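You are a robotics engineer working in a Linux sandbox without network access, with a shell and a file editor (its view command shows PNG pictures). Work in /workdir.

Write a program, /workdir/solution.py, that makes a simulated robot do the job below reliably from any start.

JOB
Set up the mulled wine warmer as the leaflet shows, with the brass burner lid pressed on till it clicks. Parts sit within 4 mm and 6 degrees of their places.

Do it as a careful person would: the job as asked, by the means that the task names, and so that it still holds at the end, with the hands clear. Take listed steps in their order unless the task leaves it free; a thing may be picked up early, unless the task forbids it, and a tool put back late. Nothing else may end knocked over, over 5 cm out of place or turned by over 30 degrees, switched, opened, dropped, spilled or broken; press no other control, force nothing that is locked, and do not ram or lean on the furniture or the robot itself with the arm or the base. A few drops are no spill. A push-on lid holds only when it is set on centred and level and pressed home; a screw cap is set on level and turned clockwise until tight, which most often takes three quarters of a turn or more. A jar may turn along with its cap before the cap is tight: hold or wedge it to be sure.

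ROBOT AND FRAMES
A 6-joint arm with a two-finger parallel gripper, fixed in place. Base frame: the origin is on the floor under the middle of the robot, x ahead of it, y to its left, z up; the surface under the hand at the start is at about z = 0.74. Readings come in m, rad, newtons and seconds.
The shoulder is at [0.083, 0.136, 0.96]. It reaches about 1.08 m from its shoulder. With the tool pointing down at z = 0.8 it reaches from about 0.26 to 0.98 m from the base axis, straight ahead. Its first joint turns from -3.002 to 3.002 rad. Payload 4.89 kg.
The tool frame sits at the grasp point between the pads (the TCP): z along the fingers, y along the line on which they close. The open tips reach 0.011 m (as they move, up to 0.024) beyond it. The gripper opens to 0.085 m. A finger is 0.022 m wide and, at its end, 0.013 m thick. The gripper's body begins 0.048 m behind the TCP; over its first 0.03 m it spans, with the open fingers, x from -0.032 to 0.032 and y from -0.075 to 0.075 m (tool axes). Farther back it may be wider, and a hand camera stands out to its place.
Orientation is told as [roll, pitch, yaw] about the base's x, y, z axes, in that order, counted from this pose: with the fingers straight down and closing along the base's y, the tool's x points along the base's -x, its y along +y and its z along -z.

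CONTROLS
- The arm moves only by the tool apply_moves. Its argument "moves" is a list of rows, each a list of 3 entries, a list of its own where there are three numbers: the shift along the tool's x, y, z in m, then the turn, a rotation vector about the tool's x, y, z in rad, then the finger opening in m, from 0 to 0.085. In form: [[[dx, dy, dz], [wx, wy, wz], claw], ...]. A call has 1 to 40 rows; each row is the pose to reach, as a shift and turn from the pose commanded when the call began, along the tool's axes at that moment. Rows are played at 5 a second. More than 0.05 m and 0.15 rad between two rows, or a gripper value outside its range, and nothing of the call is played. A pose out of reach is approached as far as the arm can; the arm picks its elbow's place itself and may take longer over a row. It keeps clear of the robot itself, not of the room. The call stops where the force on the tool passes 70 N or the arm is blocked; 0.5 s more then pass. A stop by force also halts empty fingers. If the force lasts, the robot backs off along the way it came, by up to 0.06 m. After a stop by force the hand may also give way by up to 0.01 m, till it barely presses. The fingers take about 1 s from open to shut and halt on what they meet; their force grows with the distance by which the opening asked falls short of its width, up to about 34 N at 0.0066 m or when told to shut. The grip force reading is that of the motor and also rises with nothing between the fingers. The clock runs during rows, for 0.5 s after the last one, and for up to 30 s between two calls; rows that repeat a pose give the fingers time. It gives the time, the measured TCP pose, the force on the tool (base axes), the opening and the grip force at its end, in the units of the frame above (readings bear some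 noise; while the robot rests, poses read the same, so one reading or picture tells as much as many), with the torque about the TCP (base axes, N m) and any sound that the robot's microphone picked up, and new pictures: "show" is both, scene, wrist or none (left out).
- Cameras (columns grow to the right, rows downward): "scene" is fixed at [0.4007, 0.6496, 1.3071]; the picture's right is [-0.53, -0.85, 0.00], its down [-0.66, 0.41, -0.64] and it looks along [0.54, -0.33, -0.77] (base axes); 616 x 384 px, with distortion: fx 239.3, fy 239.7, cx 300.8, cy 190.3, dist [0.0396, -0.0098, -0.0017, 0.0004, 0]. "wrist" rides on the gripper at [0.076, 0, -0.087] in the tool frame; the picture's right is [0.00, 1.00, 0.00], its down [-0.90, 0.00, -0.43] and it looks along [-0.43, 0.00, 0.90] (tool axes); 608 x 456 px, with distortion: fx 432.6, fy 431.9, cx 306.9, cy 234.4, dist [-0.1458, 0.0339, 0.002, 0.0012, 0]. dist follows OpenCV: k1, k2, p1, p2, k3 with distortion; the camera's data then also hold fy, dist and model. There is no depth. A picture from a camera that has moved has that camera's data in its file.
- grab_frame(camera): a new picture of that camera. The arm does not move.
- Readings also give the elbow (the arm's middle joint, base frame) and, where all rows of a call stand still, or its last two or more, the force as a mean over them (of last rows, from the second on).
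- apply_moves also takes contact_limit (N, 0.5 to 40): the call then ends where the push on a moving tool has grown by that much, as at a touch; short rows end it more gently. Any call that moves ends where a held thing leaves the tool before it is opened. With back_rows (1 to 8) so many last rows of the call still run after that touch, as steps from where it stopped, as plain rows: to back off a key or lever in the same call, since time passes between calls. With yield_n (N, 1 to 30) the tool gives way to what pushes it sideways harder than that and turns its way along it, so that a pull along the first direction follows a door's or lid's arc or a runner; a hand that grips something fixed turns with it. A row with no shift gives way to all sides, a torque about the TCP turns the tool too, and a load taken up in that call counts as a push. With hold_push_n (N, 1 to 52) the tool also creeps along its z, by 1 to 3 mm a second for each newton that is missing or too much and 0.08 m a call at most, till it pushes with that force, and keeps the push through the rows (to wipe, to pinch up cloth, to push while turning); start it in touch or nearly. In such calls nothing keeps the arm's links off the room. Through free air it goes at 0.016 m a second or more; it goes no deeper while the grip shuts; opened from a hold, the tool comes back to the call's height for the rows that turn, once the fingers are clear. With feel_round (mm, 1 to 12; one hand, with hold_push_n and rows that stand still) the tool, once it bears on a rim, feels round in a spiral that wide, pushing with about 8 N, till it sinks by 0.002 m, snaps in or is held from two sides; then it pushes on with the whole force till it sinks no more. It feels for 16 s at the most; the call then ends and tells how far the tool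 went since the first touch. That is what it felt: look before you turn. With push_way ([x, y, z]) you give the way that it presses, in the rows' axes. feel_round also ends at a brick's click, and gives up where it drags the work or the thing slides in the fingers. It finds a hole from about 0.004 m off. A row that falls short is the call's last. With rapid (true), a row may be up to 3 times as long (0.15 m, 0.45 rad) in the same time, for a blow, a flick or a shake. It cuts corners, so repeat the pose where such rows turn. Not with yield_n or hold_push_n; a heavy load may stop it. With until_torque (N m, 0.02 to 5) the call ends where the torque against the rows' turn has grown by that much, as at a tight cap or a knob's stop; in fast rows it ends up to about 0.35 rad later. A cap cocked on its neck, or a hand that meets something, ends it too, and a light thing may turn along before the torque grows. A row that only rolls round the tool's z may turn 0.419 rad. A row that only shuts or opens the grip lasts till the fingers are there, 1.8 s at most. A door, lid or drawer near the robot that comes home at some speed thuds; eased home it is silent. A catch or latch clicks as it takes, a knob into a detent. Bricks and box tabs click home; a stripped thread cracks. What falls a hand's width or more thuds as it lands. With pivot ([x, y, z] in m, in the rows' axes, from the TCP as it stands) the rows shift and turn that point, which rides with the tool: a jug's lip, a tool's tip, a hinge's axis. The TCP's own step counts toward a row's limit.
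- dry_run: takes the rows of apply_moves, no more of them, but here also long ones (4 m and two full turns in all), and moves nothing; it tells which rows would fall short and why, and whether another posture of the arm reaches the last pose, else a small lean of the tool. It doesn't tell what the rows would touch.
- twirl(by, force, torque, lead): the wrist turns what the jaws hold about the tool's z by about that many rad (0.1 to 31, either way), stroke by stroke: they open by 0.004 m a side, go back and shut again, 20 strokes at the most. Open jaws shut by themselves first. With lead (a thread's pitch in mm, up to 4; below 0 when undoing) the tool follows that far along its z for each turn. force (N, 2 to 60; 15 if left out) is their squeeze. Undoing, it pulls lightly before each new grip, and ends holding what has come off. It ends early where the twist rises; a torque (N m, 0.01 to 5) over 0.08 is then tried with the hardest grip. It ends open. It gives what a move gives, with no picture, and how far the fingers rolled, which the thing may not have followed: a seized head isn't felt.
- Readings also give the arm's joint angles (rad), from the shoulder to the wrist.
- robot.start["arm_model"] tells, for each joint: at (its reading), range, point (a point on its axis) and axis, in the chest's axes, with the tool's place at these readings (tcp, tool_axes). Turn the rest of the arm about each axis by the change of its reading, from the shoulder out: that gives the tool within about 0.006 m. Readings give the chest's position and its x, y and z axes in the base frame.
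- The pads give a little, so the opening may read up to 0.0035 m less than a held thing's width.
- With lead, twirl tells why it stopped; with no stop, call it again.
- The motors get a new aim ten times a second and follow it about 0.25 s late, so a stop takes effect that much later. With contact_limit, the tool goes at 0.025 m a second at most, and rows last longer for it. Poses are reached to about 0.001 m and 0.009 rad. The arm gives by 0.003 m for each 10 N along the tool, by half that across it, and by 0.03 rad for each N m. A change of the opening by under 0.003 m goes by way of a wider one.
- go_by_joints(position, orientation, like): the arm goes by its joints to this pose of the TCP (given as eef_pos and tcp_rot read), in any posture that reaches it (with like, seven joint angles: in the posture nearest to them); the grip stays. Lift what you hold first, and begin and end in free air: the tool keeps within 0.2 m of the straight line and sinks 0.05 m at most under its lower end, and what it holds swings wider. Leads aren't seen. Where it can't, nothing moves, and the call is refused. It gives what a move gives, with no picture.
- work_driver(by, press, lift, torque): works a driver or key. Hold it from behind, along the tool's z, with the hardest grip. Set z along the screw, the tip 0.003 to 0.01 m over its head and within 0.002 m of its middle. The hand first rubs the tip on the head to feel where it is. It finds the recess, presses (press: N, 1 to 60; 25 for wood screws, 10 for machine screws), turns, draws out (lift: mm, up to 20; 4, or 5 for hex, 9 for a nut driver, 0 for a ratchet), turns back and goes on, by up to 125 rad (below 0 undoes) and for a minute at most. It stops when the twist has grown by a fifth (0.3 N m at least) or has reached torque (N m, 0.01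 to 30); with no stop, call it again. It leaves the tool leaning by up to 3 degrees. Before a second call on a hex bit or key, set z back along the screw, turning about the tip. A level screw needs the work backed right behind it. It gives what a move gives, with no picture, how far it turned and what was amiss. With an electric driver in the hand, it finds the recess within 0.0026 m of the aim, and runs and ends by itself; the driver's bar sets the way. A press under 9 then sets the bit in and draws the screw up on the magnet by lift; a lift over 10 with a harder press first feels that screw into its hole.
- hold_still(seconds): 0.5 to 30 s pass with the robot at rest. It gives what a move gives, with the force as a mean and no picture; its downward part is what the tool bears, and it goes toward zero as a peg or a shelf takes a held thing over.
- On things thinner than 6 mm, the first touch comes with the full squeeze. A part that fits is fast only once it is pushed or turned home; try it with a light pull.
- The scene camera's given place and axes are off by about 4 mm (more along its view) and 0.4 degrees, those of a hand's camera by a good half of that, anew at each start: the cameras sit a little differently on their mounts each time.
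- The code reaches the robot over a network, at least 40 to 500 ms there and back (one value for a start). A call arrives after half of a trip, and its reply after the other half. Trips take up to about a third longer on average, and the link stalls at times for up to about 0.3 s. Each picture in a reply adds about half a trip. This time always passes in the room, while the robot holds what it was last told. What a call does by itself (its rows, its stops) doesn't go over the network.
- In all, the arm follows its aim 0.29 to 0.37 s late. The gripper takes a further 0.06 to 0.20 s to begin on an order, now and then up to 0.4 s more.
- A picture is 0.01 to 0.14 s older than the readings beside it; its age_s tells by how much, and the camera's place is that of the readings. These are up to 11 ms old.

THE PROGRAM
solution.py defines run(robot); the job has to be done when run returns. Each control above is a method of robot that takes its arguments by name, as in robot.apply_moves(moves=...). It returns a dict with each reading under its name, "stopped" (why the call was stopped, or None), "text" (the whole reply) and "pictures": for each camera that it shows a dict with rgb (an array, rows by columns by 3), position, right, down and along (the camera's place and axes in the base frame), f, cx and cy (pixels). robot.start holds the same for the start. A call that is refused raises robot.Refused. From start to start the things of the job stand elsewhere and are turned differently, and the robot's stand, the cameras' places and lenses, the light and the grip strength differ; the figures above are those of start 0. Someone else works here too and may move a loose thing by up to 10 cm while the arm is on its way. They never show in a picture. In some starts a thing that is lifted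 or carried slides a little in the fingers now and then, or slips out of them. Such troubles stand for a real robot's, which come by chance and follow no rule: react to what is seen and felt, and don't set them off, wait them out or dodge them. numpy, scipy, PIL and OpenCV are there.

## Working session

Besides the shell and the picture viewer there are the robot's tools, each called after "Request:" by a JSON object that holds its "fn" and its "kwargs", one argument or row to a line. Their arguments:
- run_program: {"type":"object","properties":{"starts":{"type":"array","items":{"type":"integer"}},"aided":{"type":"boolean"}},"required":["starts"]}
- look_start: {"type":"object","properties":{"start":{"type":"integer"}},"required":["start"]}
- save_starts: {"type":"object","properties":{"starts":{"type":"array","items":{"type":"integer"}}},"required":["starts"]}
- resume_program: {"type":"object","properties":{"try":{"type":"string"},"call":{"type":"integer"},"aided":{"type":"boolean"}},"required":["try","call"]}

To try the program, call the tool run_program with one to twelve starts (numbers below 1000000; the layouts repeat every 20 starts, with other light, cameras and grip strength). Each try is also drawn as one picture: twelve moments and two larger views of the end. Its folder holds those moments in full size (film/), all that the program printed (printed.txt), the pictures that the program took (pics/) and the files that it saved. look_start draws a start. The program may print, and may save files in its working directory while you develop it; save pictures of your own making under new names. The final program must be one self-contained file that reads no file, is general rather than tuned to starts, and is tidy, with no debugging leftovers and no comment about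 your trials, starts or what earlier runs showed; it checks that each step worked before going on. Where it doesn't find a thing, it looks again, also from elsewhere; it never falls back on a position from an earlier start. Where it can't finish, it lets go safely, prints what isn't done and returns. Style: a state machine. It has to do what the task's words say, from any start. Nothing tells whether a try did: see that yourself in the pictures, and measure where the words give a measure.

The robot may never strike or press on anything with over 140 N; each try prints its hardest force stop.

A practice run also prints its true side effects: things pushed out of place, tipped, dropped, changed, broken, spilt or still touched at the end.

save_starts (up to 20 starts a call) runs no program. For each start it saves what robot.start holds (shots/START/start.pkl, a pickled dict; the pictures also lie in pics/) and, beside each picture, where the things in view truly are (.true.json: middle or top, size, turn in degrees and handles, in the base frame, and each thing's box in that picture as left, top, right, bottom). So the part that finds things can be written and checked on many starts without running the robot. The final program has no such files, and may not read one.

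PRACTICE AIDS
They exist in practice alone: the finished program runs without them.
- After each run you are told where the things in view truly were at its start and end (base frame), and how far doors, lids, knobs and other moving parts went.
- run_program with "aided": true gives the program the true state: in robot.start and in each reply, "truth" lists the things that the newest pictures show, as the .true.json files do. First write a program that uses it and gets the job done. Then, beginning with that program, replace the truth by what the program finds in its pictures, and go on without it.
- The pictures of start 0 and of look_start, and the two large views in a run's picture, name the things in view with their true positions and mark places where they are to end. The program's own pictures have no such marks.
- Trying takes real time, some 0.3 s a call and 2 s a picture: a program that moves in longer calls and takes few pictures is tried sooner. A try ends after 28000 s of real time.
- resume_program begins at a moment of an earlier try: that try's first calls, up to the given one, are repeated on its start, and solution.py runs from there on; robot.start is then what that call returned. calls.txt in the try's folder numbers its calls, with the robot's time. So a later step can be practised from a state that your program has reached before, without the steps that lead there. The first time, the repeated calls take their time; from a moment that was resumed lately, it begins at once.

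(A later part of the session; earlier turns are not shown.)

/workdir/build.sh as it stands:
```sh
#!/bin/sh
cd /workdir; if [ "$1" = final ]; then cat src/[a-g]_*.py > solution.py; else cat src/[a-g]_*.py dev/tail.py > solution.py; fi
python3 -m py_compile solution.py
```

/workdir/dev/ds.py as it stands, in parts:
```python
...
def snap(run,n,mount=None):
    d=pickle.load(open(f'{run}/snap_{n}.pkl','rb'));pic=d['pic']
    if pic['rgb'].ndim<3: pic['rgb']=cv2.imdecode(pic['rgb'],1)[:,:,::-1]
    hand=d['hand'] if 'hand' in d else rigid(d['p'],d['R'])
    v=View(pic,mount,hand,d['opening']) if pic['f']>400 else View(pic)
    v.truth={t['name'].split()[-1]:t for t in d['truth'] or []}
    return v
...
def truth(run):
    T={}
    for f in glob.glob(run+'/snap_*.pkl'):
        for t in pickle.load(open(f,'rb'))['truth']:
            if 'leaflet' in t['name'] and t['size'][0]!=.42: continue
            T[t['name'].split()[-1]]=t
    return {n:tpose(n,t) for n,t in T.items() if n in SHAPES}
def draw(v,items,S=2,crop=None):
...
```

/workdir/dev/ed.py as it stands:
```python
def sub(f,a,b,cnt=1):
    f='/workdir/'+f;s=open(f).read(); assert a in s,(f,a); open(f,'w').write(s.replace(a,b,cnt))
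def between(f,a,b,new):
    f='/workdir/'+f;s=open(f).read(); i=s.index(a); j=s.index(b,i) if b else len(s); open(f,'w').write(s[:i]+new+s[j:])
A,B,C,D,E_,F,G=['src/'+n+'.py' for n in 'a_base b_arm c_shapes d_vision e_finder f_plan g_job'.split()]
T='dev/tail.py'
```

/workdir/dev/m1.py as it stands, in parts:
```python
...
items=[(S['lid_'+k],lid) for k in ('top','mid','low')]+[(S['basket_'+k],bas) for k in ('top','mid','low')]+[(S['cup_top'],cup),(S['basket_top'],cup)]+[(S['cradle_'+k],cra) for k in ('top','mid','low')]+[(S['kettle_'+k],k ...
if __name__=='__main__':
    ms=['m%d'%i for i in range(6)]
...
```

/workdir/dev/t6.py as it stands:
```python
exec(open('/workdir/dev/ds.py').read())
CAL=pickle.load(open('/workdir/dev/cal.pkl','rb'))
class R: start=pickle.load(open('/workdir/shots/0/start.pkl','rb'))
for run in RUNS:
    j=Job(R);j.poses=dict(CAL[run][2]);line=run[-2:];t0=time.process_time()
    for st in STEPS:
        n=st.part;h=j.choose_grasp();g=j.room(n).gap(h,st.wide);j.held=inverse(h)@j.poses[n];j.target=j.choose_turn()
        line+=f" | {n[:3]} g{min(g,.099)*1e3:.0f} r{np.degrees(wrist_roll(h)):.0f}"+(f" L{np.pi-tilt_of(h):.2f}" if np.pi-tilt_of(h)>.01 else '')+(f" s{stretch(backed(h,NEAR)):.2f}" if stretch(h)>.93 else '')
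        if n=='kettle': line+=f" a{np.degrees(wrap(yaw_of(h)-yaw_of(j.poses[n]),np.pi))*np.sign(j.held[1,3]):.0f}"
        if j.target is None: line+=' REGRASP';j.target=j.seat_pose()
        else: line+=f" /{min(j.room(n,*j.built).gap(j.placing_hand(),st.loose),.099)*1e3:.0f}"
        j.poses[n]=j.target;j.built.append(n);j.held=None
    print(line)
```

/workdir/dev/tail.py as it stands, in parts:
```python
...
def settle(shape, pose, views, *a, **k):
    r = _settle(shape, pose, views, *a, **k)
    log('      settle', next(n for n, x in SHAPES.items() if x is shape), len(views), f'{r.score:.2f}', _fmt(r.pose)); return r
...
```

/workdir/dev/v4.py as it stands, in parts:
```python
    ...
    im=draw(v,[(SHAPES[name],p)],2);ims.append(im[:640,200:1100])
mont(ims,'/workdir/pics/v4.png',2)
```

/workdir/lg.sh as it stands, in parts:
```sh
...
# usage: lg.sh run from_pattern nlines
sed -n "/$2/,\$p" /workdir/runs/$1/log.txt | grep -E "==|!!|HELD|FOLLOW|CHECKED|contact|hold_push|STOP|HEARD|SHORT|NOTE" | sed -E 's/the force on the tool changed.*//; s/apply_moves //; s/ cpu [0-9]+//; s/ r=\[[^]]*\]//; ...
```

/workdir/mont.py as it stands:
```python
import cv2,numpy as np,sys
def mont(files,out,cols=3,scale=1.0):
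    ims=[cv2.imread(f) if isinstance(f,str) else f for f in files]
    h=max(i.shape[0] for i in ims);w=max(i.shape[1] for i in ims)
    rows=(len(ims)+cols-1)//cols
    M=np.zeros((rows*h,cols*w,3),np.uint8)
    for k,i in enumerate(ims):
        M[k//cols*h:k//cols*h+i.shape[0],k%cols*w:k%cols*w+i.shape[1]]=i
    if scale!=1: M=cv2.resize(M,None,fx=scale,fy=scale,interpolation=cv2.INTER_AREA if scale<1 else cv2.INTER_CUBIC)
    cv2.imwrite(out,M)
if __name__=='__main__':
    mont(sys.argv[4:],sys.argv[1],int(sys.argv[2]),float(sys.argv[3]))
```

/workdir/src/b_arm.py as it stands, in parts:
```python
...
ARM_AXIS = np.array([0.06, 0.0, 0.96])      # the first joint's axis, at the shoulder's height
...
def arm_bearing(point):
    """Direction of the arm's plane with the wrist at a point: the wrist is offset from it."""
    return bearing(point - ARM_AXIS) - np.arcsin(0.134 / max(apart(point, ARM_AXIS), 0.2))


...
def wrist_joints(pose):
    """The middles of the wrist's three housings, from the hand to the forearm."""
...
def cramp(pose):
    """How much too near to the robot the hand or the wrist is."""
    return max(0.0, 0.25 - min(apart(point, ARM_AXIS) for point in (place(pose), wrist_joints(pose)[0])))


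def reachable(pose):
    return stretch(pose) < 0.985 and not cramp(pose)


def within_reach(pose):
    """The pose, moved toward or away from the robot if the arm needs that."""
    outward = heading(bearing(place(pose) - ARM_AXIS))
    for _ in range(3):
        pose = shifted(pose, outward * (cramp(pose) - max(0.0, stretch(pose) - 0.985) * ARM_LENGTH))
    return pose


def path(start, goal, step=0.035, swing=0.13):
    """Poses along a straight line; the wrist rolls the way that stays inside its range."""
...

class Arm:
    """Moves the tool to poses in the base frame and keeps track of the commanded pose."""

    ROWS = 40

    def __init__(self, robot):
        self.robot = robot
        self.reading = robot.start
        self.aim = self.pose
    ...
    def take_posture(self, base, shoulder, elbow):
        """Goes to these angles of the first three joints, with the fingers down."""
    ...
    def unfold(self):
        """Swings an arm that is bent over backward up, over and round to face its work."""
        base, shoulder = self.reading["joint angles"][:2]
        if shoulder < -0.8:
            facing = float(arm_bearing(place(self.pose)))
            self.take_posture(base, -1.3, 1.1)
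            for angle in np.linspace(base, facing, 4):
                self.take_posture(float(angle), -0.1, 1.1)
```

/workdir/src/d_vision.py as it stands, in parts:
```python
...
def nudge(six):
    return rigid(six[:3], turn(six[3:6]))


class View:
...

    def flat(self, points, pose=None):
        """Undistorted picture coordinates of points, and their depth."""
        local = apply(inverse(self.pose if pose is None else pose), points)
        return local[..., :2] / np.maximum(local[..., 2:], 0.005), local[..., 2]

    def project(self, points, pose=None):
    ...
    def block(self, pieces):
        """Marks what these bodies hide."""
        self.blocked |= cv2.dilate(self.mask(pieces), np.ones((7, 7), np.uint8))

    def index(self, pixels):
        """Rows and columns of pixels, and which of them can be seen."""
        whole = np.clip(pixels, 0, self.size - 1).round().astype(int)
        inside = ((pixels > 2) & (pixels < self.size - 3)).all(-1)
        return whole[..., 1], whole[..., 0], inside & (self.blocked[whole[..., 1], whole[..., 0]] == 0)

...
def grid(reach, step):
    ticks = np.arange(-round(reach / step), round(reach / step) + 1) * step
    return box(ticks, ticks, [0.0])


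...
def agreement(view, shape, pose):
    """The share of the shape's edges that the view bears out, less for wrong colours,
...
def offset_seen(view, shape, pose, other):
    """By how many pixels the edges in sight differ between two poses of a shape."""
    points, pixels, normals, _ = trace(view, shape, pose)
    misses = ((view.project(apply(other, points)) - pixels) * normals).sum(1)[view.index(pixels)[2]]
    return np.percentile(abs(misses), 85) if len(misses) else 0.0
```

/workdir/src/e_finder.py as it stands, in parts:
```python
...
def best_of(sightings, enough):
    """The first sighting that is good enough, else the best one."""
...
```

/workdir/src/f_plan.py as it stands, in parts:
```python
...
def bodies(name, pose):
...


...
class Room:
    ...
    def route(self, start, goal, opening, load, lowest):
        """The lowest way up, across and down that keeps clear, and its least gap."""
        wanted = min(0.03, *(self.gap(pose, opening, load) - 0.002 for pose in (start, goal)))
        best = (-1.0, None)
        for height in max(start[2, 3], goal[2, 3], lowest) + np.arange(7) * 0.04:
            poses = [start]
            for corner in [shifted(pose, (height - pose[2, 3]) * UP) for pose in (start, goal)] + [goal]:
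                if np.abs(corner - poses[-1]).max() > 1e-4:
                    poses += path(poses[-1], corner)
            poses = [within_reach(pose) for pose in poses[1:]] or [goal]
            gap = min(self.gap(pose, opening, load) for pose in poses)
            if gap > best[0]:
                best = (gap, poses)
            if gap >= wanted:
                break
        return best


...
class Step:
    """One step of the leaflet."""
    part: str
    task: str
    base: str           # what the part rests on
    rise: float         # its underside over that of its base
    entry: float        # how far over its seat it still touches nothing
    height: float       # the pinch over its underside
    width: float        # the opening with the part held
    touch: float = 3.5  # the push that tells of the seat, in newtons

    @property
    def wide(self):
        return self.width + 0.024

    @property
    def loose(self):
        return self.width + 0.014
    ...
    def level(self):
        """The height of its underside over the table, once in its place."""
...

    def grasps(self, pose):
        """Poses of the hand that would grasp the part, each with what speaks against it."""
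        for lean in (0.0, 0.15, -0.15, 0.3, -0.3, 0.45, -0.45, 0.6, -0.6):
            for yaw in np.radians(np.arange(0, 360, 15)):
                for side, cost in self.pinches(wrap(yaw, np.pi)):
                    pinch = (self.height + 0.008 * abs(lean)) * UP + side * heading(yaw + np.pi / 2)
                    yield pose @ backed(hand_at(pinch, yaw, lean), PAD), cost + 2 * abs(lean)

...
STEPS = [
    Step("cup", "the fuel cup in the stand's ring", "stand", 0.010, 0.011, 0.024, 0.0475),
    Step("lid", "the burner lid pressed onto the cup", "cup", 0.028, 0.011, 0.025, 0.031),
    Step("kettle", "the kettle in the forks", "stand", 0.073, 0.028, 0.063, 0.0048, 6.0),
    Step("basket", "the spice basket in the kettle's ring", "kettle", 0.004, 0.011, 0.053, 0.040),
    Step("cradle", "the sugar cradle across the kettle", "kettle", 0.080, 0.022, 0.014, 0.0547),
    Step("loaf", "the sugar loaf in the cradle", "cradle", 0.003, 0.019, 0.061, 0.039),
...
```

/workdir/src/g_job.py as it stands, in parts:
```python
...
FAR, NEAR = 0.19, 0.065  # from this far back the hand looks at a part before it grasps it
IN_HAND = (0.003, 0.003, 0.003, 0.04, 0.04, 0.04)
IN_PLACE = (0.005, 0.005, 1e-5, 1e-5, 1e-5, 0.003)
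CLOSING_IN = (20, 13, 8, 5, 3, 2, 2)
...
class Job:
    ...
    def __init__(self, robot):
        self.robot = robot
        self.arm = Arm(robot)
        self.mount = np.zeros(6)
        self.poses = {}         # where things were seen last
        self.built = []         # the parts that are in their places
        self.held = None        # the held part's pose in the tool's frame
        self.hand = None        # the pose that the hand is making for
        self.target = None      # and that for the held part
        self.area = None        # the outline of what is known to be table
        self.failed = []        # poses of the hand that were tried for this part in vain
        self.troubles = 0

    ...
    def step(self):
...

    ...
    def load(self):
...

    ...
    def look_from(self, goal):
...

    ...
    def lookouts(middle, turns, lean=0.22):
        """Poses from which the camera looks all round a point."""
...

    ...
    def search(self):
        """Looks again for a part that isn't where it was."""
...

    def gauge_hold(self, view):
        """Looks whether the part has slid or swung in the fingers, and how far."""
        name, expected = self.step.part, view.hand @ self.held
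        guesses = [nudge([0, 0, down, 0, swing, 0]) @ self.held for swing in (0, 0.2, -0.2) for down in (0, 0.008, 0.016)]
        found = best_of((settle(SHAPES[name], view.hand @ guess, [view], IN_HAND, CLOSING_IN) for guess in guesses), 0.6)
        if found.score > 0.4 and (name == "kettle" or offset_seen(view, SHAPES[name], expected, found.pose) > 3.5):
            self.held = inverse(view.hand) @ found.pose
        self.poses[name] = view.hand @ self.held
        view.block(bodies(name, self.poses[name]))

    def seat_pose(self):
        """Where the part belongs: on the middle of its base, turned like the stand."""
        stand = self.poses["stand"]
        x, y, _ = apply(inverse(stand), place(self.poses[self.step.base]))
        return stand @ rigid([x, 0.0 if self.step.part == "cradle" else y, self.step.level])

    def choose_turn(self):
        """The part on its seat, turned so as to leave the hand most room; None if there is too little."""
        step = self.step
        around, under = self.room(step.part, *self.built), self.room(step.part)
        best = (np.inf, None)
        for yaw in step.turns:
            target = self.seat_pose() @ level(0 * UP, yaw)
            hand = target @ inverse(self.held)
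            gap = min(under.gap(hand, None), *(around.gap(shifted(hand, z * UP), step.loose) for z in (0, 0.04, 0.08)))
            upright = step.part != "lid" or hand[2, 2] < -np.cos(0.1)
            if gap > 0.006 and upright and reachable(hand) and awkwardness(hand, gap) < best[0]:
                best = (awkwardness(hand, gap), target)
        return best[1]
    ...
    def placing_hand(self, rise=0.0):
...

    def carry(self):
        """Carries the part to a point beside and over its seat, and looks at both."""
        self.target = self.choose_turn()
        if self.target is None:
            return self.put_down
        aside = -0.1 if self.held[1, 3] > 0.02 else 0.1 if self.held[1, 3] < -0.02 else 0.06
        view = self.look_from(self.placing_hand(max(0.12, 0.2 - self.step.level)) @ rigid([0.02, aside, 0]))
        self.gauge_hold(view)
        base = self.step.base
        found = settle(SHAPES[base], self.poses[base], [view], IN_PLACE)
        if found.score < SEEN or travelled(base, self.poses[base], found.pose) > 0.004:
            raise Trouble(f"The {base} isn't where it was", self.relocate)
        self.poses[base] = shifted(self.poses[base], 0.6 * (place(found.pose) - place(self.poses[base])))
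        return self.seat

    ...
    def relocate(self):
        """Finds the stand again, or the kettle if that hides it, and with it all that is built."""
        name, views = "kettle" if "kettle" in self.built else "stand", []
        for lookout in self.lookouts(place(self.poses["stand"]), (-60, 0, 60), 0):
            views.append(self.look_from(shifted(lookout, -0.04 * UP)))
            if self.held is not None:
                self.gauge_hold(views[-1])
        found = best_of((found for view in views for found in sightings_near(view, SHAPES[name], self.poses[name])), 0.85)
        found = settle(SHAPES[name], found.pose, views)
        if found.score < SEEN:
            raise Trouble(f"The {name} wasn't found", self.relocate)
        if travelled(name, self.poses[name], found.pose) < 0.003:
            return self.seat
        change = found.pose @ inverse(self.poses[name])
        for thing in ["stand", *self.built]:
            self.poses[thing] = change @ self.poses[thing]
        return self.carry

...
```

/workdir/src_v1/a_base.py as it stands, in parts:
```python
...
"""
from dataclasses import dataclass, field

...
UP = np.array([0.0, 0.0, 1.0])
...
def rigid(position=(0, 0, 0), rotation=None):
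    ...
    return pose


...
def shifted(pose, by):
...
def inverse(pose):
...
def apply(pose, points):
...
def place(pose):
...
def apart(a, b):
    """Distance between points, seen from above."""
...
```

```bash
cd /workdir && python3 - <<'E'
exec(open('/workdir/dev/ed.py').read())
sub(B,'''    return max(0.0, 0.25 - min(apart(point, ARM_AXIS) for point in (place(pose), wrist_joints(pose)[0])))
''','''    return max(0.0, 0.24 - apart(place(pose), ARM_AXIS), 0.225 - apart(wrist_joints(pose)[1], ARM_AXIS))
''')
sub(B,'''    for _ in range(3):
        pose = shifted(pose, outward * (cramp''','''    for _ in range(5):
        pose = shifted(pose, outward * (cramp''')
sub(B,'''            facing = float(arm_bearing(place(self.pose)))
            self.take_posture(base, -1.3, 1.1)
            for angle in np.linspace(base, facing, 4):
                self.take_posture(float(angle), -0.1, 1.1)
''','''            facing = float(np.clip(arm_bearing(place(self.pose)), -1.1, 1.1))
            self.take_posture(base, -1.3, 1.1)
            for angle in np.linspace(base, facing, 3):
                self.take_posture(float(angle), -0.1, 1.1)
            self.take_posture(facing, -0.1, 1.55)
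''')
between(F,'''            poses = [start]
''','''            gap = min(self.gap(pose''','''            corners = [shifted(pose, (height - pose[2, 3]) * UP) for pose in (start, goal)]
            poses = through(start, [within_reach(pose) for pose in through(start, corners + [goal])], 0.045, 0.145)
''')
sub(B,'''class Arm:''','''def through(start, corners, *steps):
    """Poses along straight lines from one corner to the next."""
    poses = [start]
    for corner in corners:
        if np.abs(corner - poses[-1]).max() > 1e-4:
            poses += path(poses[-1], corner, *steps)
    return poses[1:] or poses


class Arm:''')
sub(A,'from dataclasses import','from copy import copy\nfrom dataclasses import')
sub(D,'''    def flat(self, points''','''    def from_hand(self):
        """The same picture with the tool's frame in place of the base's."""
        view = copy(self)
        view.stated, view.hand = inverse(self.hand) @ self.stated, np.eye(4)
        return view

    def flat(self, points''')
sub(G,'''IN_HAND = (0.003, 0.003, 0.003, 0.04, 0.04, 0.04)
''','''IN_HAND = (0.001, 0.0002, 0.003, 0.003, 0.04, 0.01)
HANGING = (0.003, 0.003, 0.003, 0.04, 0.04, 0.04)
''')
between(G,'    def gauge_hold(self','    def seat_pose(','''    def gauge_hold(self, view):
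        """Looks whether the part has slid or swung in the fingers, and how far."""
        name, near = self.step.part, view.from_hand()
        shape, spread = SHAPES[name], HANGING if name == "kettle" else IN_HAND
        found = settle(shape, self.held, [near], spread, (4, 3, 2, 2))
        if found.score < SURE:
            guesses = [nudge([0, 0, down, 0, swing, 0]) @ self.held for swing in (0, 0.2, -0.2) for down in (0, 0.008)]
            slid = best_of((settle(shape, guess, [near], spread, CLOSING_IN) for guess in guesses), SURE + 0.05)
            found = slid if slid.score > found.score + 0.1 else found
        if found.score > 0.4 and (name == "kettle" or offset_seen(near, shape, self.held, found.pose) > 3.5):
            self.held = found.pose
        self.poses[name] = view.hand @ self.held
        view.block(bodies(name, self.poses[name]))
        self.past_load = near

    def vantages(self, name):
        """Poses of the laden hand from which the camera sees a thing past the load, the best first."""
        view, points = self.past_load, apply(self.poses[name], SHAPES[name].corners)
        rated = []
        for rise in max(0.09, 0.2 - self.step.level) + np.array([0.0, 0.08, 0.16]):
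            for shift in grid(0.2, 0.04):
                hand = shifted(self.placing_hand(rise), shift)
                if reachable(hand):
                    seen = view.index(view.project(points, hand @ view.pose))[2].mean()
                    rated.append((seen - rise - np.linalg.norm(shift), hand))
        return [hand for _, hand in sorted(rated, key=lambda pair: -pair[0])]

''')
sub(G,'''        aside = -0.1 if self.held[1, 3] > 0.02 else 0.1 if self.held[1, 3] < -0.02 else 0.06
        view = self.look_from(self.placing_hand(max(0.12, 0.2 - self.step.level)) @ rigid([0.02, aside, 0]))
        self.gauge_hold(view)
        base = self.step.base
''','''        base = self.step.base
        view = self.look_from(self.vantages(base)[0])
        self.gauge_hold(view)
''')
sub(G,'''        for lookout in self.lookouts(place(self.poses["stand"]), (-60, 0, 60), 0):
            views.append(self.look_from(shifted(lookout, -0.04 * UP)))
            if self.held is not None:
                self.gauge_hold(views[-1])
''','''        for yaw in (-0.9, 0.0, 0.9):
            self.target = self.choose_turn() @ level(0.08 * UP, yaw)
            views.append(self.look_from(self.vantages(name)[0]))
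            self.gauge_hold(views[-1])
''')
sub(G,'''        self.hand = None        # the pose''','''        self.past_load = None   # a view in that frame, with what the part hides marked
        self.hand = None        # the pose''')
sub(F,'''    touch: float = 3.5 ''','''    lean: float         # how far the hand may lean at the seat
    touch: float = 3.5 ''')
sub(F,'cost + 2 * abs(lean)','cost + 2 * abs(lean) + (abs(lean) > self.lean)')
sub(F,'0.0475),','0.0475, 0.6),');sub(F,'0.031),','0.031, 0.1),');sub(F,'0.0048, 6.0)','0.0048, 0.3, 6.0)');sub(F,'0.040),','0.040, 0.45),');sub(F,'0.0547),','0.0547, 0.45),');sub(F,'0.039),','0.039, 0.6),')
E
cat > dev/t7.py <<'E'
exec(open('/workdir/dev/ds.py').read())
class R: start=pickle.load(open('/workdir/shots/0/start.pkl','rb'))
for yaw in (0,.8,1.57):
  j=Job(R);j.poses={'stand':level([.55,0,.74],yaw)}
  for st in STEPS:
    n=st.part;ok={}
    for h,c in st.grasps(np.eye(4)):
        lean=round(float(np.arcsin(h[2,0]*-1)),2)
        if st.part in('kettle','cradle') and c-2*abs(lean)-(abs(lean)>st.lean+.01)>.02: continue
        if lean in ok: continue
        j.held=inverse(h);ok[lean]=j.choose_turn() is not None
    print(n,sorted(k for k,v in ok.items() if v),end=' | ')
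    j.poses[n]=j.seat_pose();j.built.append(n)
  print()
E
./build.sh; python3 dev/t7.py; python3 dev/t6.py | cut -c1-175 | grep " L"
```

```text
cup [-0.15, -0.0, 0.15] | lid [-0.0] | kettle [-0.6, -0.45, -0.3, -0.15, -0.0, 0.15, 0.3] | basket [-0.45, -0.3, -0.15, -0.0, 0.15, 0.3, 0.45] | cradle [-0.6, -0.45, -0.3, -0.15, -0.0, 0.15, 0.3, 0.45, 0.6] | loaf [-0.6, -0.45, -0.3, -0.15, -0.0, 0.15, 0.3, 0.45, 0.6] | 
cup [-0.15, -0.0, 0.15] | lid [-0.0] | kettle [-0.6, -0.45, -0.3, -0.15, -0.0, 0.15, 0.3] | basket [-0.45, -0.3, -0.15, -0.0, 0.15, 0.3, 0.45] | cradle [-0.6, -0.45, -0.3, -0.15, -0.0, 0.15, 0.3, 0.45, 0.6] | loaf [-0.6, -0.45, -0.3, -0.15, -0.0, 0.15, 0.3, 0.45, 0.6] | 
cup [-0.15, -0.0, 0.15] | lid [-0.0] | kettle [-0.6, -0.45, -0.3, -0.15, -0.0, 0.15, 0.3] | basket [-0.45, -0.3, -0.15, -0.0, 0.15, 0.3, 0.45] | cradle [-0.6, -0.45, -0.3, -0.15, -0.0, 0.15, 0.3, 0.45, 0.6] | loaf [-0.6, -0.45, -0.3, -0.15, -0.0, 0.15, 0.3, 0.45, 0.6] | 
20 | cup g38 r5 /17 | lid g46 r1 /19 | ket g99 r-35 a-45 /21 | bas g10 r115 L0.45 /10 | cra g99 r-12 /67 | loa g30 r5 /53
24 | cup g49 r5 /17 | lid g97 r6 /19 | ket g99 r-23 a-45 /21 | bas g99 r-2 /17 | cra g46 r-68 /67 | loa g24 r61 L0.30 s0.97 /54
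28 | cup g40 r6 /17 | lid g99 r-3 /19 | ket g87 r26 a-45 /21 | bas g28 r2 /46 | cra g33 r-65 /58 | loa g29 r1 L0.15 s0.97 /71
29 | cup g36 r-3 /17 | lid g36 r5 s0.94 /19 | ket g76 r32 a-45 /21 | bas g99 r6 L0.15 s0.93 /34 | cra g36 r-17 /47 | loa g99 r3 /78
33 | cup g52 r3 /17 | lid g91 r3 /19 | ket g99 r30 L0.30 s0.94 a-45 /8 | bas g39 r2 /46 | cra g29 r-54 /58 | loa g99 r-2 /78
34 | cup g57 r4 /17 | lid g33 r61 L0.30 s0.96 REGRASP | ket g99 r35 a-45 /21 | bas g30 r46 /46 | cra g61 r36 /67 | loa g99 r-4 /75
```

```bash
cd /workdir && sed -i 's/0.0475, 0.6)/0.0475, 0.15)/; s/0.0547, 0.45)/0.0547, 0.6)/' src/f_plan.py && sed -i 's/(abs(lean) > self.lean)/(abs(lean) > self.lean + 0.01)/' src/f_plan.py && ./build.sh
```

```text
(no output)
```

Request:
{"fn": "run_program", "kwargs": {
  "starts": [0,1,2,3,4,25,6,7],
  "aided": true
}}

```text
start 0: the program ran to its end; ended at 362 s after 196 calls; force stops 0; side effects: none; picture: runs/017_start0/film.png
truly, at the start (base frame, m): iron warmer stand middle [0.527, 0.148, 0.825], turned 91.0 degrees; fuel cup middle [0.633, -0.074, 0.757], turned 119.0 degrees; copper kettle middle [0.571, 0.544, 0.784], turned 140.0 degrees; spice basket middle [0.543, 0.0, 0.769], turned 68.0 degrees; sugar cradle middle [0.69, -0.226, 0.748], turned -43.0 degrees; sugar loaf middle [0.713, 0.119, 0.791], turned -86.0 degrees; brass burner lid middle [0.399, 0.03, 0.751], turned 148.0 degrees
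truly, at the end (base frame, m): iron warmer stand middle [0.527, 0.148, 0.825], turned 91.0 degrees; fuel cup middle [0.526, 0.149, 0.767], turned -179.0 degrees; copper kettle middle [0.527, 0.148, 0.857], turned 91.0 degrees; spice basket middle [0.527, 0.149, 0.846], turned 91.0 degrees; sugar cradle middle [0.526, 0.15, 0.902], turned 91.0 degrees; sugar loaf middle [0.526, 0.149, 0.947], turned -87.0 degrees
The basket isn't between the fingers.
The basket has moved.
The mulled wine warmer is set up.

start 1: the program ran to its end; ended at 344 s after 187 calls; force stops 0; side effects: none; picture: runs/017_start1/film.png
truly, at the start (base frame, m): iron warmer stand middle [0.675, 0.204, 0.825], turned 5.0 degrees; fuel cup middle [0.5, -0.049, 0.757], turned -176.0 degrees; copper kettle middle [0.632, 0.425, 0.784], turned -146.0 degrees; spice basket middle [0.694, -0.223, 0.769], turned 88.0 degrees; sugar cradle middle [0.73, 0.01, 0.748], turned -73.0 degrees; sugar loaf middle [0.78, -0.228, 0.791], turned 175.0 degrees; brass burner lid middle [0.615, -0.189, 0.751], turned -120.0 degrees
truly, at the end (base frame, m): iron warmer stand middle [0.675, 0.204, 0.825], turned 5.0 degrees; fuel cup middle [0.676, 0.205, 0.767], turned -104.0 degrees; copper kettle middle [0.676, 0.203, 0.857], turned -175.0 degrees; spice basket middle [0.676, 0.204, 0.846], turned 128.0 degrees; sugar cradle middle [0.677, 0.205, 0.902], turned 5.0 degrees; sugar loaf middle [0.677, 0.206, 0.947], turned -159.0 degrees; leaflet middle [0.925, 0.092, 0.873], turned -87.0 degrees
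The mulled wine warmer is set up.

start 2: the program ran to its end; ended at 403 s after 216 calls; force stops 0; side effects: none; picture: runs/017_start2/film.png
truly, at the start (base frame, m): iron warmer stand middle [0.46, -0.315, 0.825], turned -70.0 degrees; fuel cup middle [0.532, -0.521, 0.757], turned -125.0 degrees; copper kettle middle [0.714, -0.186, 0.784], turned 172.0 degrees; spice basket middle [0.298, -0.653, 0.769], turned -130.0 degrees; sugar cradle middle [0.43, -0.813, 0.748], turned 128.0 degrees; sugar loaf middle [0.451, -0.547, 0.791], turned -126.0 degrees; brass burner lid middle [0.349, -0.423, 0.751], turned 143.0 degrees
truly, at the end (base frame, m): iron warmer stand middle [0.46, -0.315, 0.825], turned -70.0 degrees; copper kettle middle [0.461, -0.315, 0.857], turned 110.0 degrees; spice basket middle [0.461, -0.315, 0.846], turned -111.0 degrees; sugar cradle middle [0.46, -0.315, 0.902], turned 110.0 degrees; sugar loaf middle [0.46, -0.316, 0.947], turned -107.0 degrees
The cup isn't between the fingers.
The kettle slipped out of the fingers.
The kettle slipped out of the fingers.
The cradle slipped out of the fingers.
The mulled wine warmer is set up.

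start 3: the program ran to its end; ended at 321 s after 165 calls; force stops 0; side effects: none; picture: runs/017_start3/film.png
truly, at the start (base frame, m): iron warmer stand middle [0.78, -0.106, 0.825], turned 23.0 degrees; fuel cup middle [0.608, -0.47, 0.757], turned -48.0 degrees; copper kettle middle [0.932, -0.203, 0.784], turned -137.0 degrees; spice basket middle [0.42, -0.52, 0.769], turned -175.0 degrees; sugar cradle middle [0.549, -0.268, 0.748], turned 54.0 degrees; sugar loaf middle [0.622, -0.58, 0.791], turned 50.0 degrees; brass burner lid middle [0.772, -0.337, 0.751], turned -82.0 degrees
truly, at the end (base frame, m): iron warmer stand middle [0.78, -0.106, 0.825], turned 23.0 degrees; copper kettle middle [0.779, -0.106, 0.857], turned -157.0 degrees; spice basket middle [0.78, -0.106, 0.846], turned -127.0 degrees; sugar cradle middle [0.779, -0.106, 0.902], turned -157.0 degrees; sugar loaf middle [0.78, -0.106, 0.947], turned 80.0 degrees
The mulled wine warmer is set up.

start 4: the program ran to its end; ended at 329 s after 191 calls; force stops 0; side effects: none; picture: runs/017_start4/film.png
truly, at the start (base frame, m): iron warmer stand middle [0.532, -0.439, 0.825], turned -149.0 degrees; fuel cup middle [0.356, -0.4, 0.757], turned -93.0 degrees; copper kettle middle [0.718, -0.223, 0.784], turned 87.0 degrees; spice basket middle [0.205, -0.44, 0.769], turned -16.0 degrees; sugar cradle middle [0.318, -0.592, 0.748], turned -146.0 degrees; sugar loaf middle [0.533, -0.816, 0.791], turned 83.0 degrees; brass burner lid middle [0.241, -0.761, 0.751], turned 84.0 degrees; leaflet middle [0.766, -0.647, 0.873], turned -146.0 degrees
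truly, at the end (base frame, m): iron warmer stand middle [0.532, -0.439, 0.825], turned -149.0 degrees; fuel cup middle [0.531, -0.438, 0.767], turned -30.0 degrees; copper kettle middle [0.531, -0.439, 0.857], turned 31.0 degrees; spice basket middle [0.533, -0.438, 0.846], turned 48.0 degrees; sugar cradle middle [0.533, -0.44, 0.902], turned 31.0 degrees; sugar loaf middle [0.533, -0.44, 0.947], turned 32.0 degrees; leaflet middle [0.766, -0.647, 0.873], turned -146.0 degrees
The mulled wine warmer is set up.

start 25: the program ran to its end; ended at 322 s after 169 calls; force stops 0; side effects: none; picture: runs/017_start25/film.png
truly, at the start (base frame, m): iron warmer stand middle [0.291, -0.568, 0.825], turned -66.0 degrees; fuel cup middle [0.11, -0.388, 0.757], turned 154.0 degrees; copper kettle middle [0.56, -0.489, 0.784], turned -139.0 degrees; spice basket middle [0.099, -0.747, 0.769], turned 27.0 degrees; sugar cradle middle [0.025, -0.633, 0.748], turned 157.0 degrees; sugar loaf middle [-0.123, -0.765, 0.791], turned -18.0 degrees; brass burner lid middle [0.057, -0.504, 0.751], turned 77.0 degrees
truly, at the end (base frame, m): iron warmer stand middle [0.291, -0.568, 0.825], turned -66.0 degrees; copper kettle middle [0.291, -0.567, 0.857], turned -66.0 degrees; spice basket middle [0.29, -0.568, 0.846], turned 46.0 degrees; sugar cradle middle [0.29, -0.567, 0.902], turned 115.0 degrees; sugar loaf middle [0.289, -0.568, 0.947], turned 16.0 degrees
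The mulled wine warmer is set up.

start 6: the program ran to its end; ended at 336 s after 170 calls; force stops 0; side effects: none; picture: runs/017_start6/film.png
truly, at the start (base frame, m): iron warmer stand middle [0.542, -0.333, 0.825], turned -39.0 degrees; fuel cup middle [0.386, -0.435, 0.757], turned -47.0 degrees; copper kettle middle [0.768, -0.193, 0.784], turned 66.0 degrees; spice basket middle [0.314, -0.497, 0.769], turned -136.0 degrees; sugar cradle middle [0.315, -0.627, 0.748], turned 37.0 degrees; sugar loaf middle [0.568, -0.534, 0.791], turned -27.0 degrees; brass burner lid middle [0.469, -0.659, 0.751], turned 141.0 degrees
truly, at the end (base frame, m): iron warmer stand middle [0.542, -0.333, 0.825], turned -39.0 degrees; copper kettle middle [0.541, -0.333, 0.857], turned 141.0 degrees; spice basket middle [0.542, -0.332, 0.846], turned -109.0 degrees; sugar cradle middle [0.543, -0.333, 0.902], turned 141.0 degrees; sugar loaf middle [0.544, -0.333, 0.947], turned -17.0 degrees
The mulled wine warmer is set up.

start 7: the program ran to its end; ended at 369 s after 203 calls; force stops 0; side effects: none; picture: runs/017_start7/film.png
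truly, at the start (base frame, m): iron warmer stand middle [0.599, -0.244, 0.825], turned 70.0 degrees; fuel cup middle [0.405, -0.305, 0.757], turned -54.0 degrees; copper kettle middle [0.845, -0.135, 0.784], turned 112.0 degrees; spice basket middle [0.504, -0.611, 0.769], turned -162.0 degrees; sugar cradle middle [0.603, -0.509, 0.748], turned -168.0 degrees; sugar loaf middle [0.483, -0.709, 0.791], turned 50.0 degrees; brass burner lid middle [0.263, -0.465, 0.751], turned 55.0 degrees
truly, at the end (base frame, m): iron warmer stand middle [0.6, -0.244, 0.825], turned 70.0 degrees; fuel cup middle [0.601, -0.243, 0.767], turned -54.0 degrees; copper kettle middle [0.6, -0.246, 0.857], turned 70.0 degrees; spice basket middle [0.599, -0.246, 0.846], turned -163.0 degrees; sugar cradle middle [0.6, -0.246, 0.902], turned 70.0 degrees; sugar loaf middle [0.6, -0.246, 0.947], turned 91.0 degrees
The mulled wine warmer is set up.
```

```bash
cd /workdir; cat > dev/sm.py <<'E'
import sys,re,glob
for run in sorted(glob.glob('/workdir/runs/'+sys.argv[1]+'_*')):
    L=open(run+'/log.txt').read().split('\n');out=[];part=None;n=0;state=None;low=[]
    for i,l in enumerate(L):
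        m=re.match(r'== (\w+) (\w+)',l)
        if m:
            if state=='seat' and n>1: out.append(f'{part}:{n}probes')
            state,part=m[1],m[2];n=0
        if state=='seat' and 'contact_limit' in l: n+=1
        if 'HELD' in l and 'NEW' in l and 'kettle' not in l: out.append(f'{part}:NEW')
        if l.startswith('!!'): out.append('['+l[11:45]+']')
        if 'NOTE' in l: out.append(l.strip()[11:])
        if 'SHORT' in l: out.append('short')
        if re.search('HELD|FOLLOW|CHECKED',l):
            for k in range(i-1,i-4,-1):
                m=re.match(r' +settle (\w+) \d ([\d.]+)',L[k])
                if m and k==i-1 and float(m[2])<.6: low.append(f'{l.split()[0][0]}{m[1][:3]}{m[2][1:]}')
    print(run.split('_')[-1],' '.join(out),'| low:',' '.join(low))
E
python3 dev/sm.py 017; grep -B1 -A12 "left the tool" runs/017_start2/log.txt | grep -E "left the|FOLLOW|grasp|carry|HELD" | cut -c1-200
```

```text
start0 [The basket isn't between the finge] [The basket has moved] | low: 
start1 cradle:2probes | low: 
start2 [The cup isn't between the fingers] cup:NEW [The kettle slipped out of the fing] [The kettle slipped out of the fing] basket:NEW [The cradle slipped out of the fing] | low: Hcup.37 Hcup.50 Hcup.39 Hbas.32
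start25  | low: 
start3 cradle:NEW | low: 
start4 cup:4probes | low: 
start6  | low: 
start7 cup:5probes kettle:2probes | low: Hcup.43 Hcup.46 Hcup.47 Hcup.54
== carry kettle call 90 cpu 46
   #91 apply_moves n=14  t=183.7 p=[0.6107, -0.2846, 1.015] r=[0.016, -0.007, -1.934] F=[0.1, 0.7, 0.1] op=0.0001 STOP stopped in row 14: the held thing left the tool; the commanded pose is now the me
== carry kettle call 104 cpu 50
   #105 apply_moves n=21  t=208.5 p=[0.6941, -0.1897, 1.0397] r=[-0.002, 0.0, -0.025] F=[0.6, 0.1, -2.9] op=0.0 STOP stopped in row 7: the held thing left the tool; the commanded pose is now the measu
== carry cradle call 163 cpu 59
   #164 apply_moves n=25  t=315.9 p=[0.48, -0.6377, 1.0875] r=[0.004, 0.002, -1.017] F=[1.4, 1.8, 1.2] op=0.0 STOP stopped in row 15: the held thing left the tool; the commanded pose is now the measur
```

```bash
cd /workdir && grep -E "== (grasp|carry|seat)|HELD|left the|FOLLOW" runs/017_start2/log.txt | sed -E 's/apply_moves //; s/ cpu [0-9]+//; s/ r=\[[^]]*\]//; s/ +/ /g; s/\.0 / /g; s/the held thing left.*//' | cut -c1-150 | awk '/FOLLOW/{if(f++%2)next} {print}'
```

```text
 FOLLOW cup True [ 531.8 -520.9 740. ] yaw -4.9 tilt 0 TRUE [0.532, -0.521] foot 0.74 yaw -125 tilt 0
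== grasp cup call 21
 FOLLOW cup True [ 531.9 -520.9 740. ] yaw -11.1 tilt 0 TRUE [0.532, -0.521] foot 0.74 yaw -125 tilt 0
== grasp cup call 28
 HELD cup same [ 0.5 0.1 35.5] world [ 532. -520.5 804.4] yaw 3.9 tilt 0.1 TRUE [0.532, -0.521] foot 0.804 yaw -125 tilt 0
== carry cup call 33
 HELD cup NEW [-3.7 0.3 48.8] world [ 463.8 -236.9 1007.3] yaw -25.3 tilt 4.6 TRUE [0.46, -0.235] foot 1.014 yaw -151 tilt 0
== seat cup call 35
 HELD cup same [-3.7 0.3 48.8] world [ 460.2 -314.4 765. ] yaw -25.2 tilt 0.1 TRUE [0.458, -0.314] foot 0.769 yaw -151 tilt 5
 FOLLOW lid True [ 349.3 -422.1 740. ] yaw -0.4 tilt 0 TRUE [0.349, -0.423] foot 0.74 yaw 143 tilt 0
== grasp lid call 52
 HELD lid same [-0.2 0.2 36.5] world [ 350. -421.7 805.4] yaw 0.6 tilt 0 TRUE [0.35, -0.422] foot 0.805 yaw 144 tilt 0
== carry lid call 59
 HELD lid same [-0.2 0.2 36.5] world [ 459.6 -313.8 940.4] yaw 49.7 tilt 0.1 TRUE [0.46, -0.314] foot 0.94 yaw -162 tilt 0
== seat lid call 61
 HELD lid same [-0.2 0.2 36.5] world [ 459.8 -314.7 793.5] yaw 49.7 tilt 0.1 TRUE [0.46, -0.315] foot 0.793 yaw -162 tilt 0
 FOLLOW kettle True [ 713.1 -185.1 740. ] yaw -7.8 tilt 0 TRUE [0.714, -0.186] foot 0.74 yaw 172 tilt 0
== grasp kettle call 83
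 HELD kettle NEW [ 0.3 57.1 74.8] world [ 712. -186.9 803.8] yaw -8.7 tilt 1.1 TRUE [0.712, -0.187] foot 0.801 yaw 171 tilt 1
== carry kettle call 90
 #91 n=14 t=183.7 p=[0.6107, -0.2846, 1.015] F=[0.1, 0.7, 0.1] op=0.0001 STOP stopped in row 14: 
 FOLLOW kettle True [ 692.6 -248.4 740. ] yaw -46.1 tilt 0 TRUE [0.692, -0.248] foot 0.74 yaw 134 tilt 0
== grasp kettle call 98
 HELD kettle NEW [ 0.3 -56.6 75.5] world [ 692.1 -245.5 803.5] yaw -46.3 tilt 0.8 TRUE [0.693, -0.246] foot 0.802 yaw 134 tilt 1
== carry kettle call 104
 #105 n=21 t=208.5 p=[0.6941, -0.1897, 1.0397] F=[0.6, 0.1, -2.9] op=0 STOP stopped in row 7: 
 FOLLOW kettle True [ 694.8 -161.6 740. ] yaw -47.1 tilt 0 TRUE [0.695, -0.162] foot 0.74 yaw 133 tilt 0
== grasp kettle call 112
 HELD kettle NEW [ 0.8 -56.5 75. ] world [ 694.1 -158.8 803.7] yaw -46.6 tilt 1.1 TRUE [0.695, -0.159] foot 0.801 yaw 134 tilt 1
== carry kettle call 117
 HELD kettle NEW [ 1. -56.4 75.2] world [ 300.2 -475.3 1018. ] yaw -70.3 tilt 0.3 TRUE [0.3, -0.475] foot 1.016 yaw 110 tilt 1
== seat kettle call 119
 HELD kettle NEW [ 0.7 -56.5 75.4] world [ 460.2 -315.3 844.3] yaw -70.2 tilt 0.2 TRUE [0.46, -0.315] foot 0.843 yaw 110 tilt 1
 FOLLOW basket True [ 298.1 -652.8 740. ] yaw 3 tilt 0 TRUE [0.298, -0.653] foot 0.74 yaw -130 tilt 0
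== grasp basket call 134
 HELD basket same [ 0. -0.1 64.1] world [ 299.1 -652.9 805.3] yaw 3.1 tilt 0 TRUE [0.299, -0.653] foot 0.805 yaw -130 tilt 0
== carry basket call 140
 HELD basket NEW [ 0.6 -0. 62.5] world [ 541.1 -233.8 1021.8] yaw 19.4 tilt 0.7 TRUE [0.542, -0.235] foot 1.021 yaw -111 tilt 0
== seat basket call 142
 HELD basket same [ 0.6 -0. 62.5] world [ 461.3 -315.1 831.6] yaw 19.5 tilt 0.3 TRUE [0.461, -0.315] foot 0.83 yaw -111 tilt 1
 FOLLOW cradle True [ 429.8 -813.4 740. ] yaw -52.4 tilt 0 TRUE [0.43, -0.813] foot 0.74 yaw 128 tilt 0
== grasp cradle call 155
 HELD cradle same [-0. -0.1 25.1] world [ 429.7 -812.8 805.1] yaw -52.3 tilt 0 TRUE [0.43, -0.813] foot 0.805 yaw 128 tilt 0
== carry cradle call 163
 #164 n=25 t=315.9 p=[0.48, -0.6377, 1.0875] F=[1.4, 1.8, 1.2] op=0 STOP stopped in row 15: 
 FOLLOW cradle True [ 429.7 -733.9 740. ] yaw -53 tilt 0 TRUE [0.429, -0.734] foot 0.74 yaw 127 tilt 0
== grasp cradle call 171
 HELD cradle same [ 0.6 0. 24.9] world [ 429.8 -733.8 804.7] yaw -53 tilt 0.1 TRUE [0.43, -0.734] foot 0.805 yaw 127 tilt 0
== carry cradle call 180
 HELD cradle same [ 0.6 0. 24.9] world [ 337.9 -358.7 1061.4] yaw -70.1 tilt 0.2 TRUE [0.338, -0.359] foot 1.061 yaw 110 tilt 0
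== seat cradle call 182
 HELD cradle same [ 0.6 0. 24.9] world [ 458.1 -317.6 917.8] yaw -70.1 tilt 0.2 TRUE [0.458, -0.318] foot 0.918 yaw 110 tilt 0
 FOLLOW loaf True [ 450.7 -546.6 740. ] yaw -11.9 tilt 0 TRUE [0.451, -0.547] foot 0.74 yaw -126 tilt 0
== grasp loaf call 196
 HELD loaf same [ 0.5 0.1 71.9] world [ 450.7 -545.5 804.3] yaw -14.1 tilt 0.4 TRUE [0.451, -0.546] foot 0.804 yaw -126 tilt 0
== carry loaf call 201
 HELD loaf same [ 0.5 0.1 71.9] world [ 501.2 -315.2 986.5] yaw 4.5 tilt 0.5 TRUE [0.501, -0.316] foot 0.986 yaw -107 tilt 0
== seat loaf call 203
 HELD loaf same [ 0.5 0.1 71.9] world [ 460.2 -314.8 919.9] yaw 4.5 tilt 0.4 TRUE [0.46, -0.315] foot 0.92 yaw -107 tilt 0
```

View /workdir/runs/017_start2/film.png

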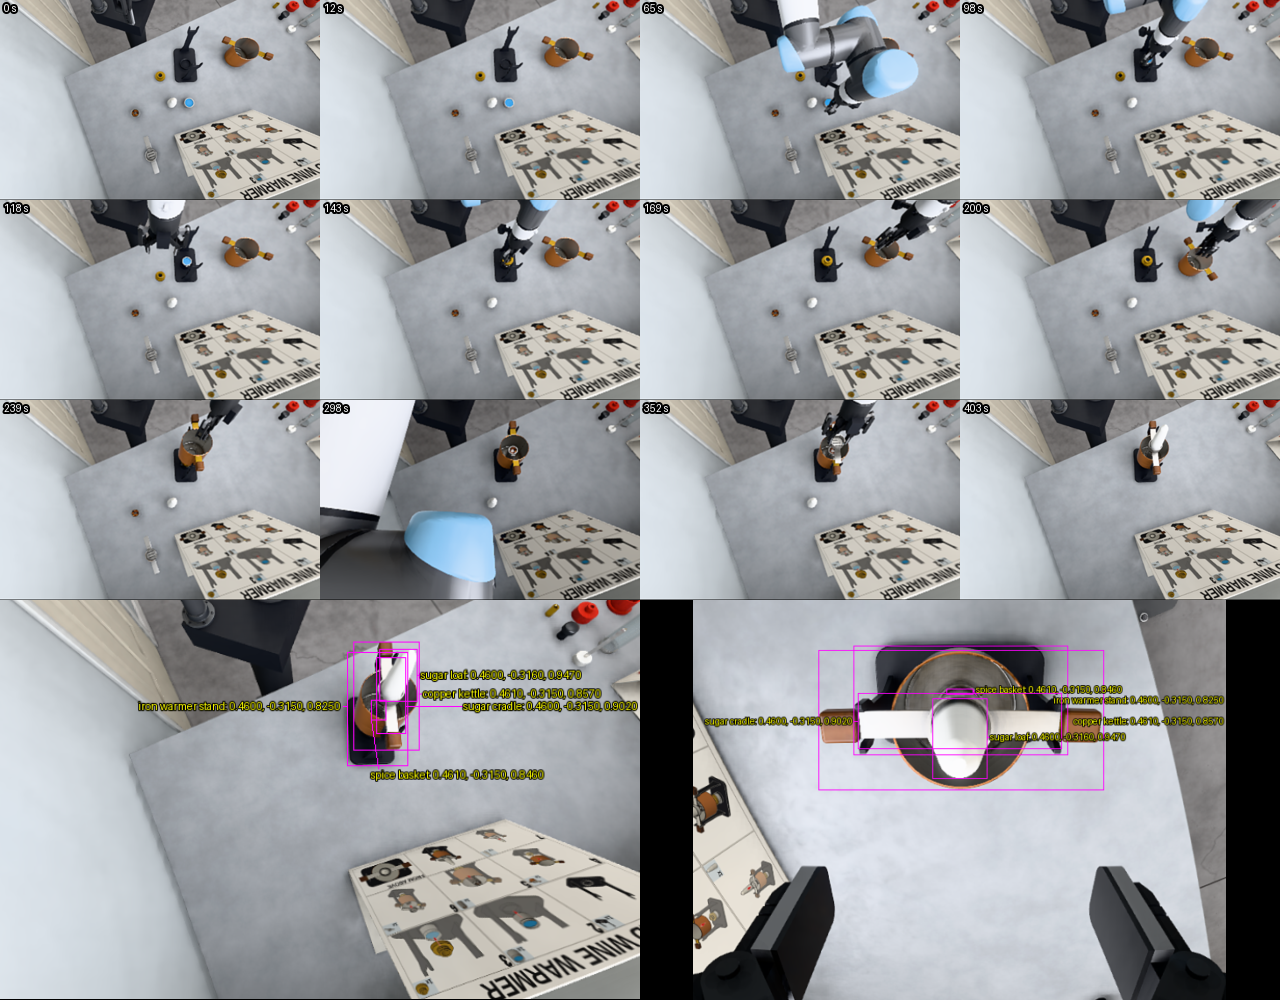

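```bash
cd /workdir && cat > dev/inhand.py <<'E'
exec(open('/workdir/dev/ds.py').read())
import os
def collect(pattern,name):
    """in-hand snaps of a part: (run, call, view, true held position (tool), first held estimate)"""
    out=[]
    for run in sorted(glob.glob('/workdir/runs/'+pattern)):
        first=None
        for f in sorted(glob.glob(run+'/snap_*.pkl')):
            d=pickle.load(open(f,'rb'))
            if d['held'] is None or STEPS[len(d['built'])].part!=name: first=None;continue
            n=f[-7:-4];v=snap(run,n,d['mount']);v.first=first is None
            if first is None: first=d['held']
            t=v.truth.get(name)
            if t is None: continue
            v.true_mid=apply(inverse(v.hand),np.array(t['centre']));v.size_z=t['size'][2];v.held0=first;v.held=d['held'];v.tag=run[-9:].replace('start','')+'/'+n;v.true_tilt=t['tilt']
            v.off=v.true_mid-apply(first,UP*t['size'][2]/2)
            out.append(v)
    return out
if __name__=='__main__':
    name=sys.argv[2];V=collect(sys.argv[1],name);ims=[]
    V=[v for v in V if v.first or np.abs(v.off).max()>.002][:int(sys.argv[3])]
    for v in V:
        p=v.hand@(shifted(v.held0,v.off) if np.abs(v.off).max()>.002 else v.held0)
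        print(v.tag,(v.off*1e3).round(1),'%.2f'%agreement(v,SHAPES[name],p)[0],end=' | ')
        y0=int(sys.argv[4]) if len(sys.argv)>4 else 170
        ims.append(draw(v,[(SHAPES[name],p)],2)[2*y0:2*y0+500,380:850])
    mont(ims,'/workdir/pics/v4.png',4)
E
python3 dev/inhand.py '017*' cup 8
```

```text
17_0/048 [-0.8  0.2 -0.2] 0.58 | 17_1/025 [ 0.1  0.  -0.2] 0.68 | 17_2/033 [ 0.  -0.5  0.4] 0.24 | 17_2/035 [-0.   0.3  6.6] 0.35 | 17_2/038 [-0.1 -0.4  6.5] 0.29 | 7_25/033 [ 1.1 -0.1  0.4] 0.73 | 17_3/028 [-0.   0.4  0.3] 0.70 | 17_4/024 [-0.3 -0.2 -0.1] 0.83 | 
```

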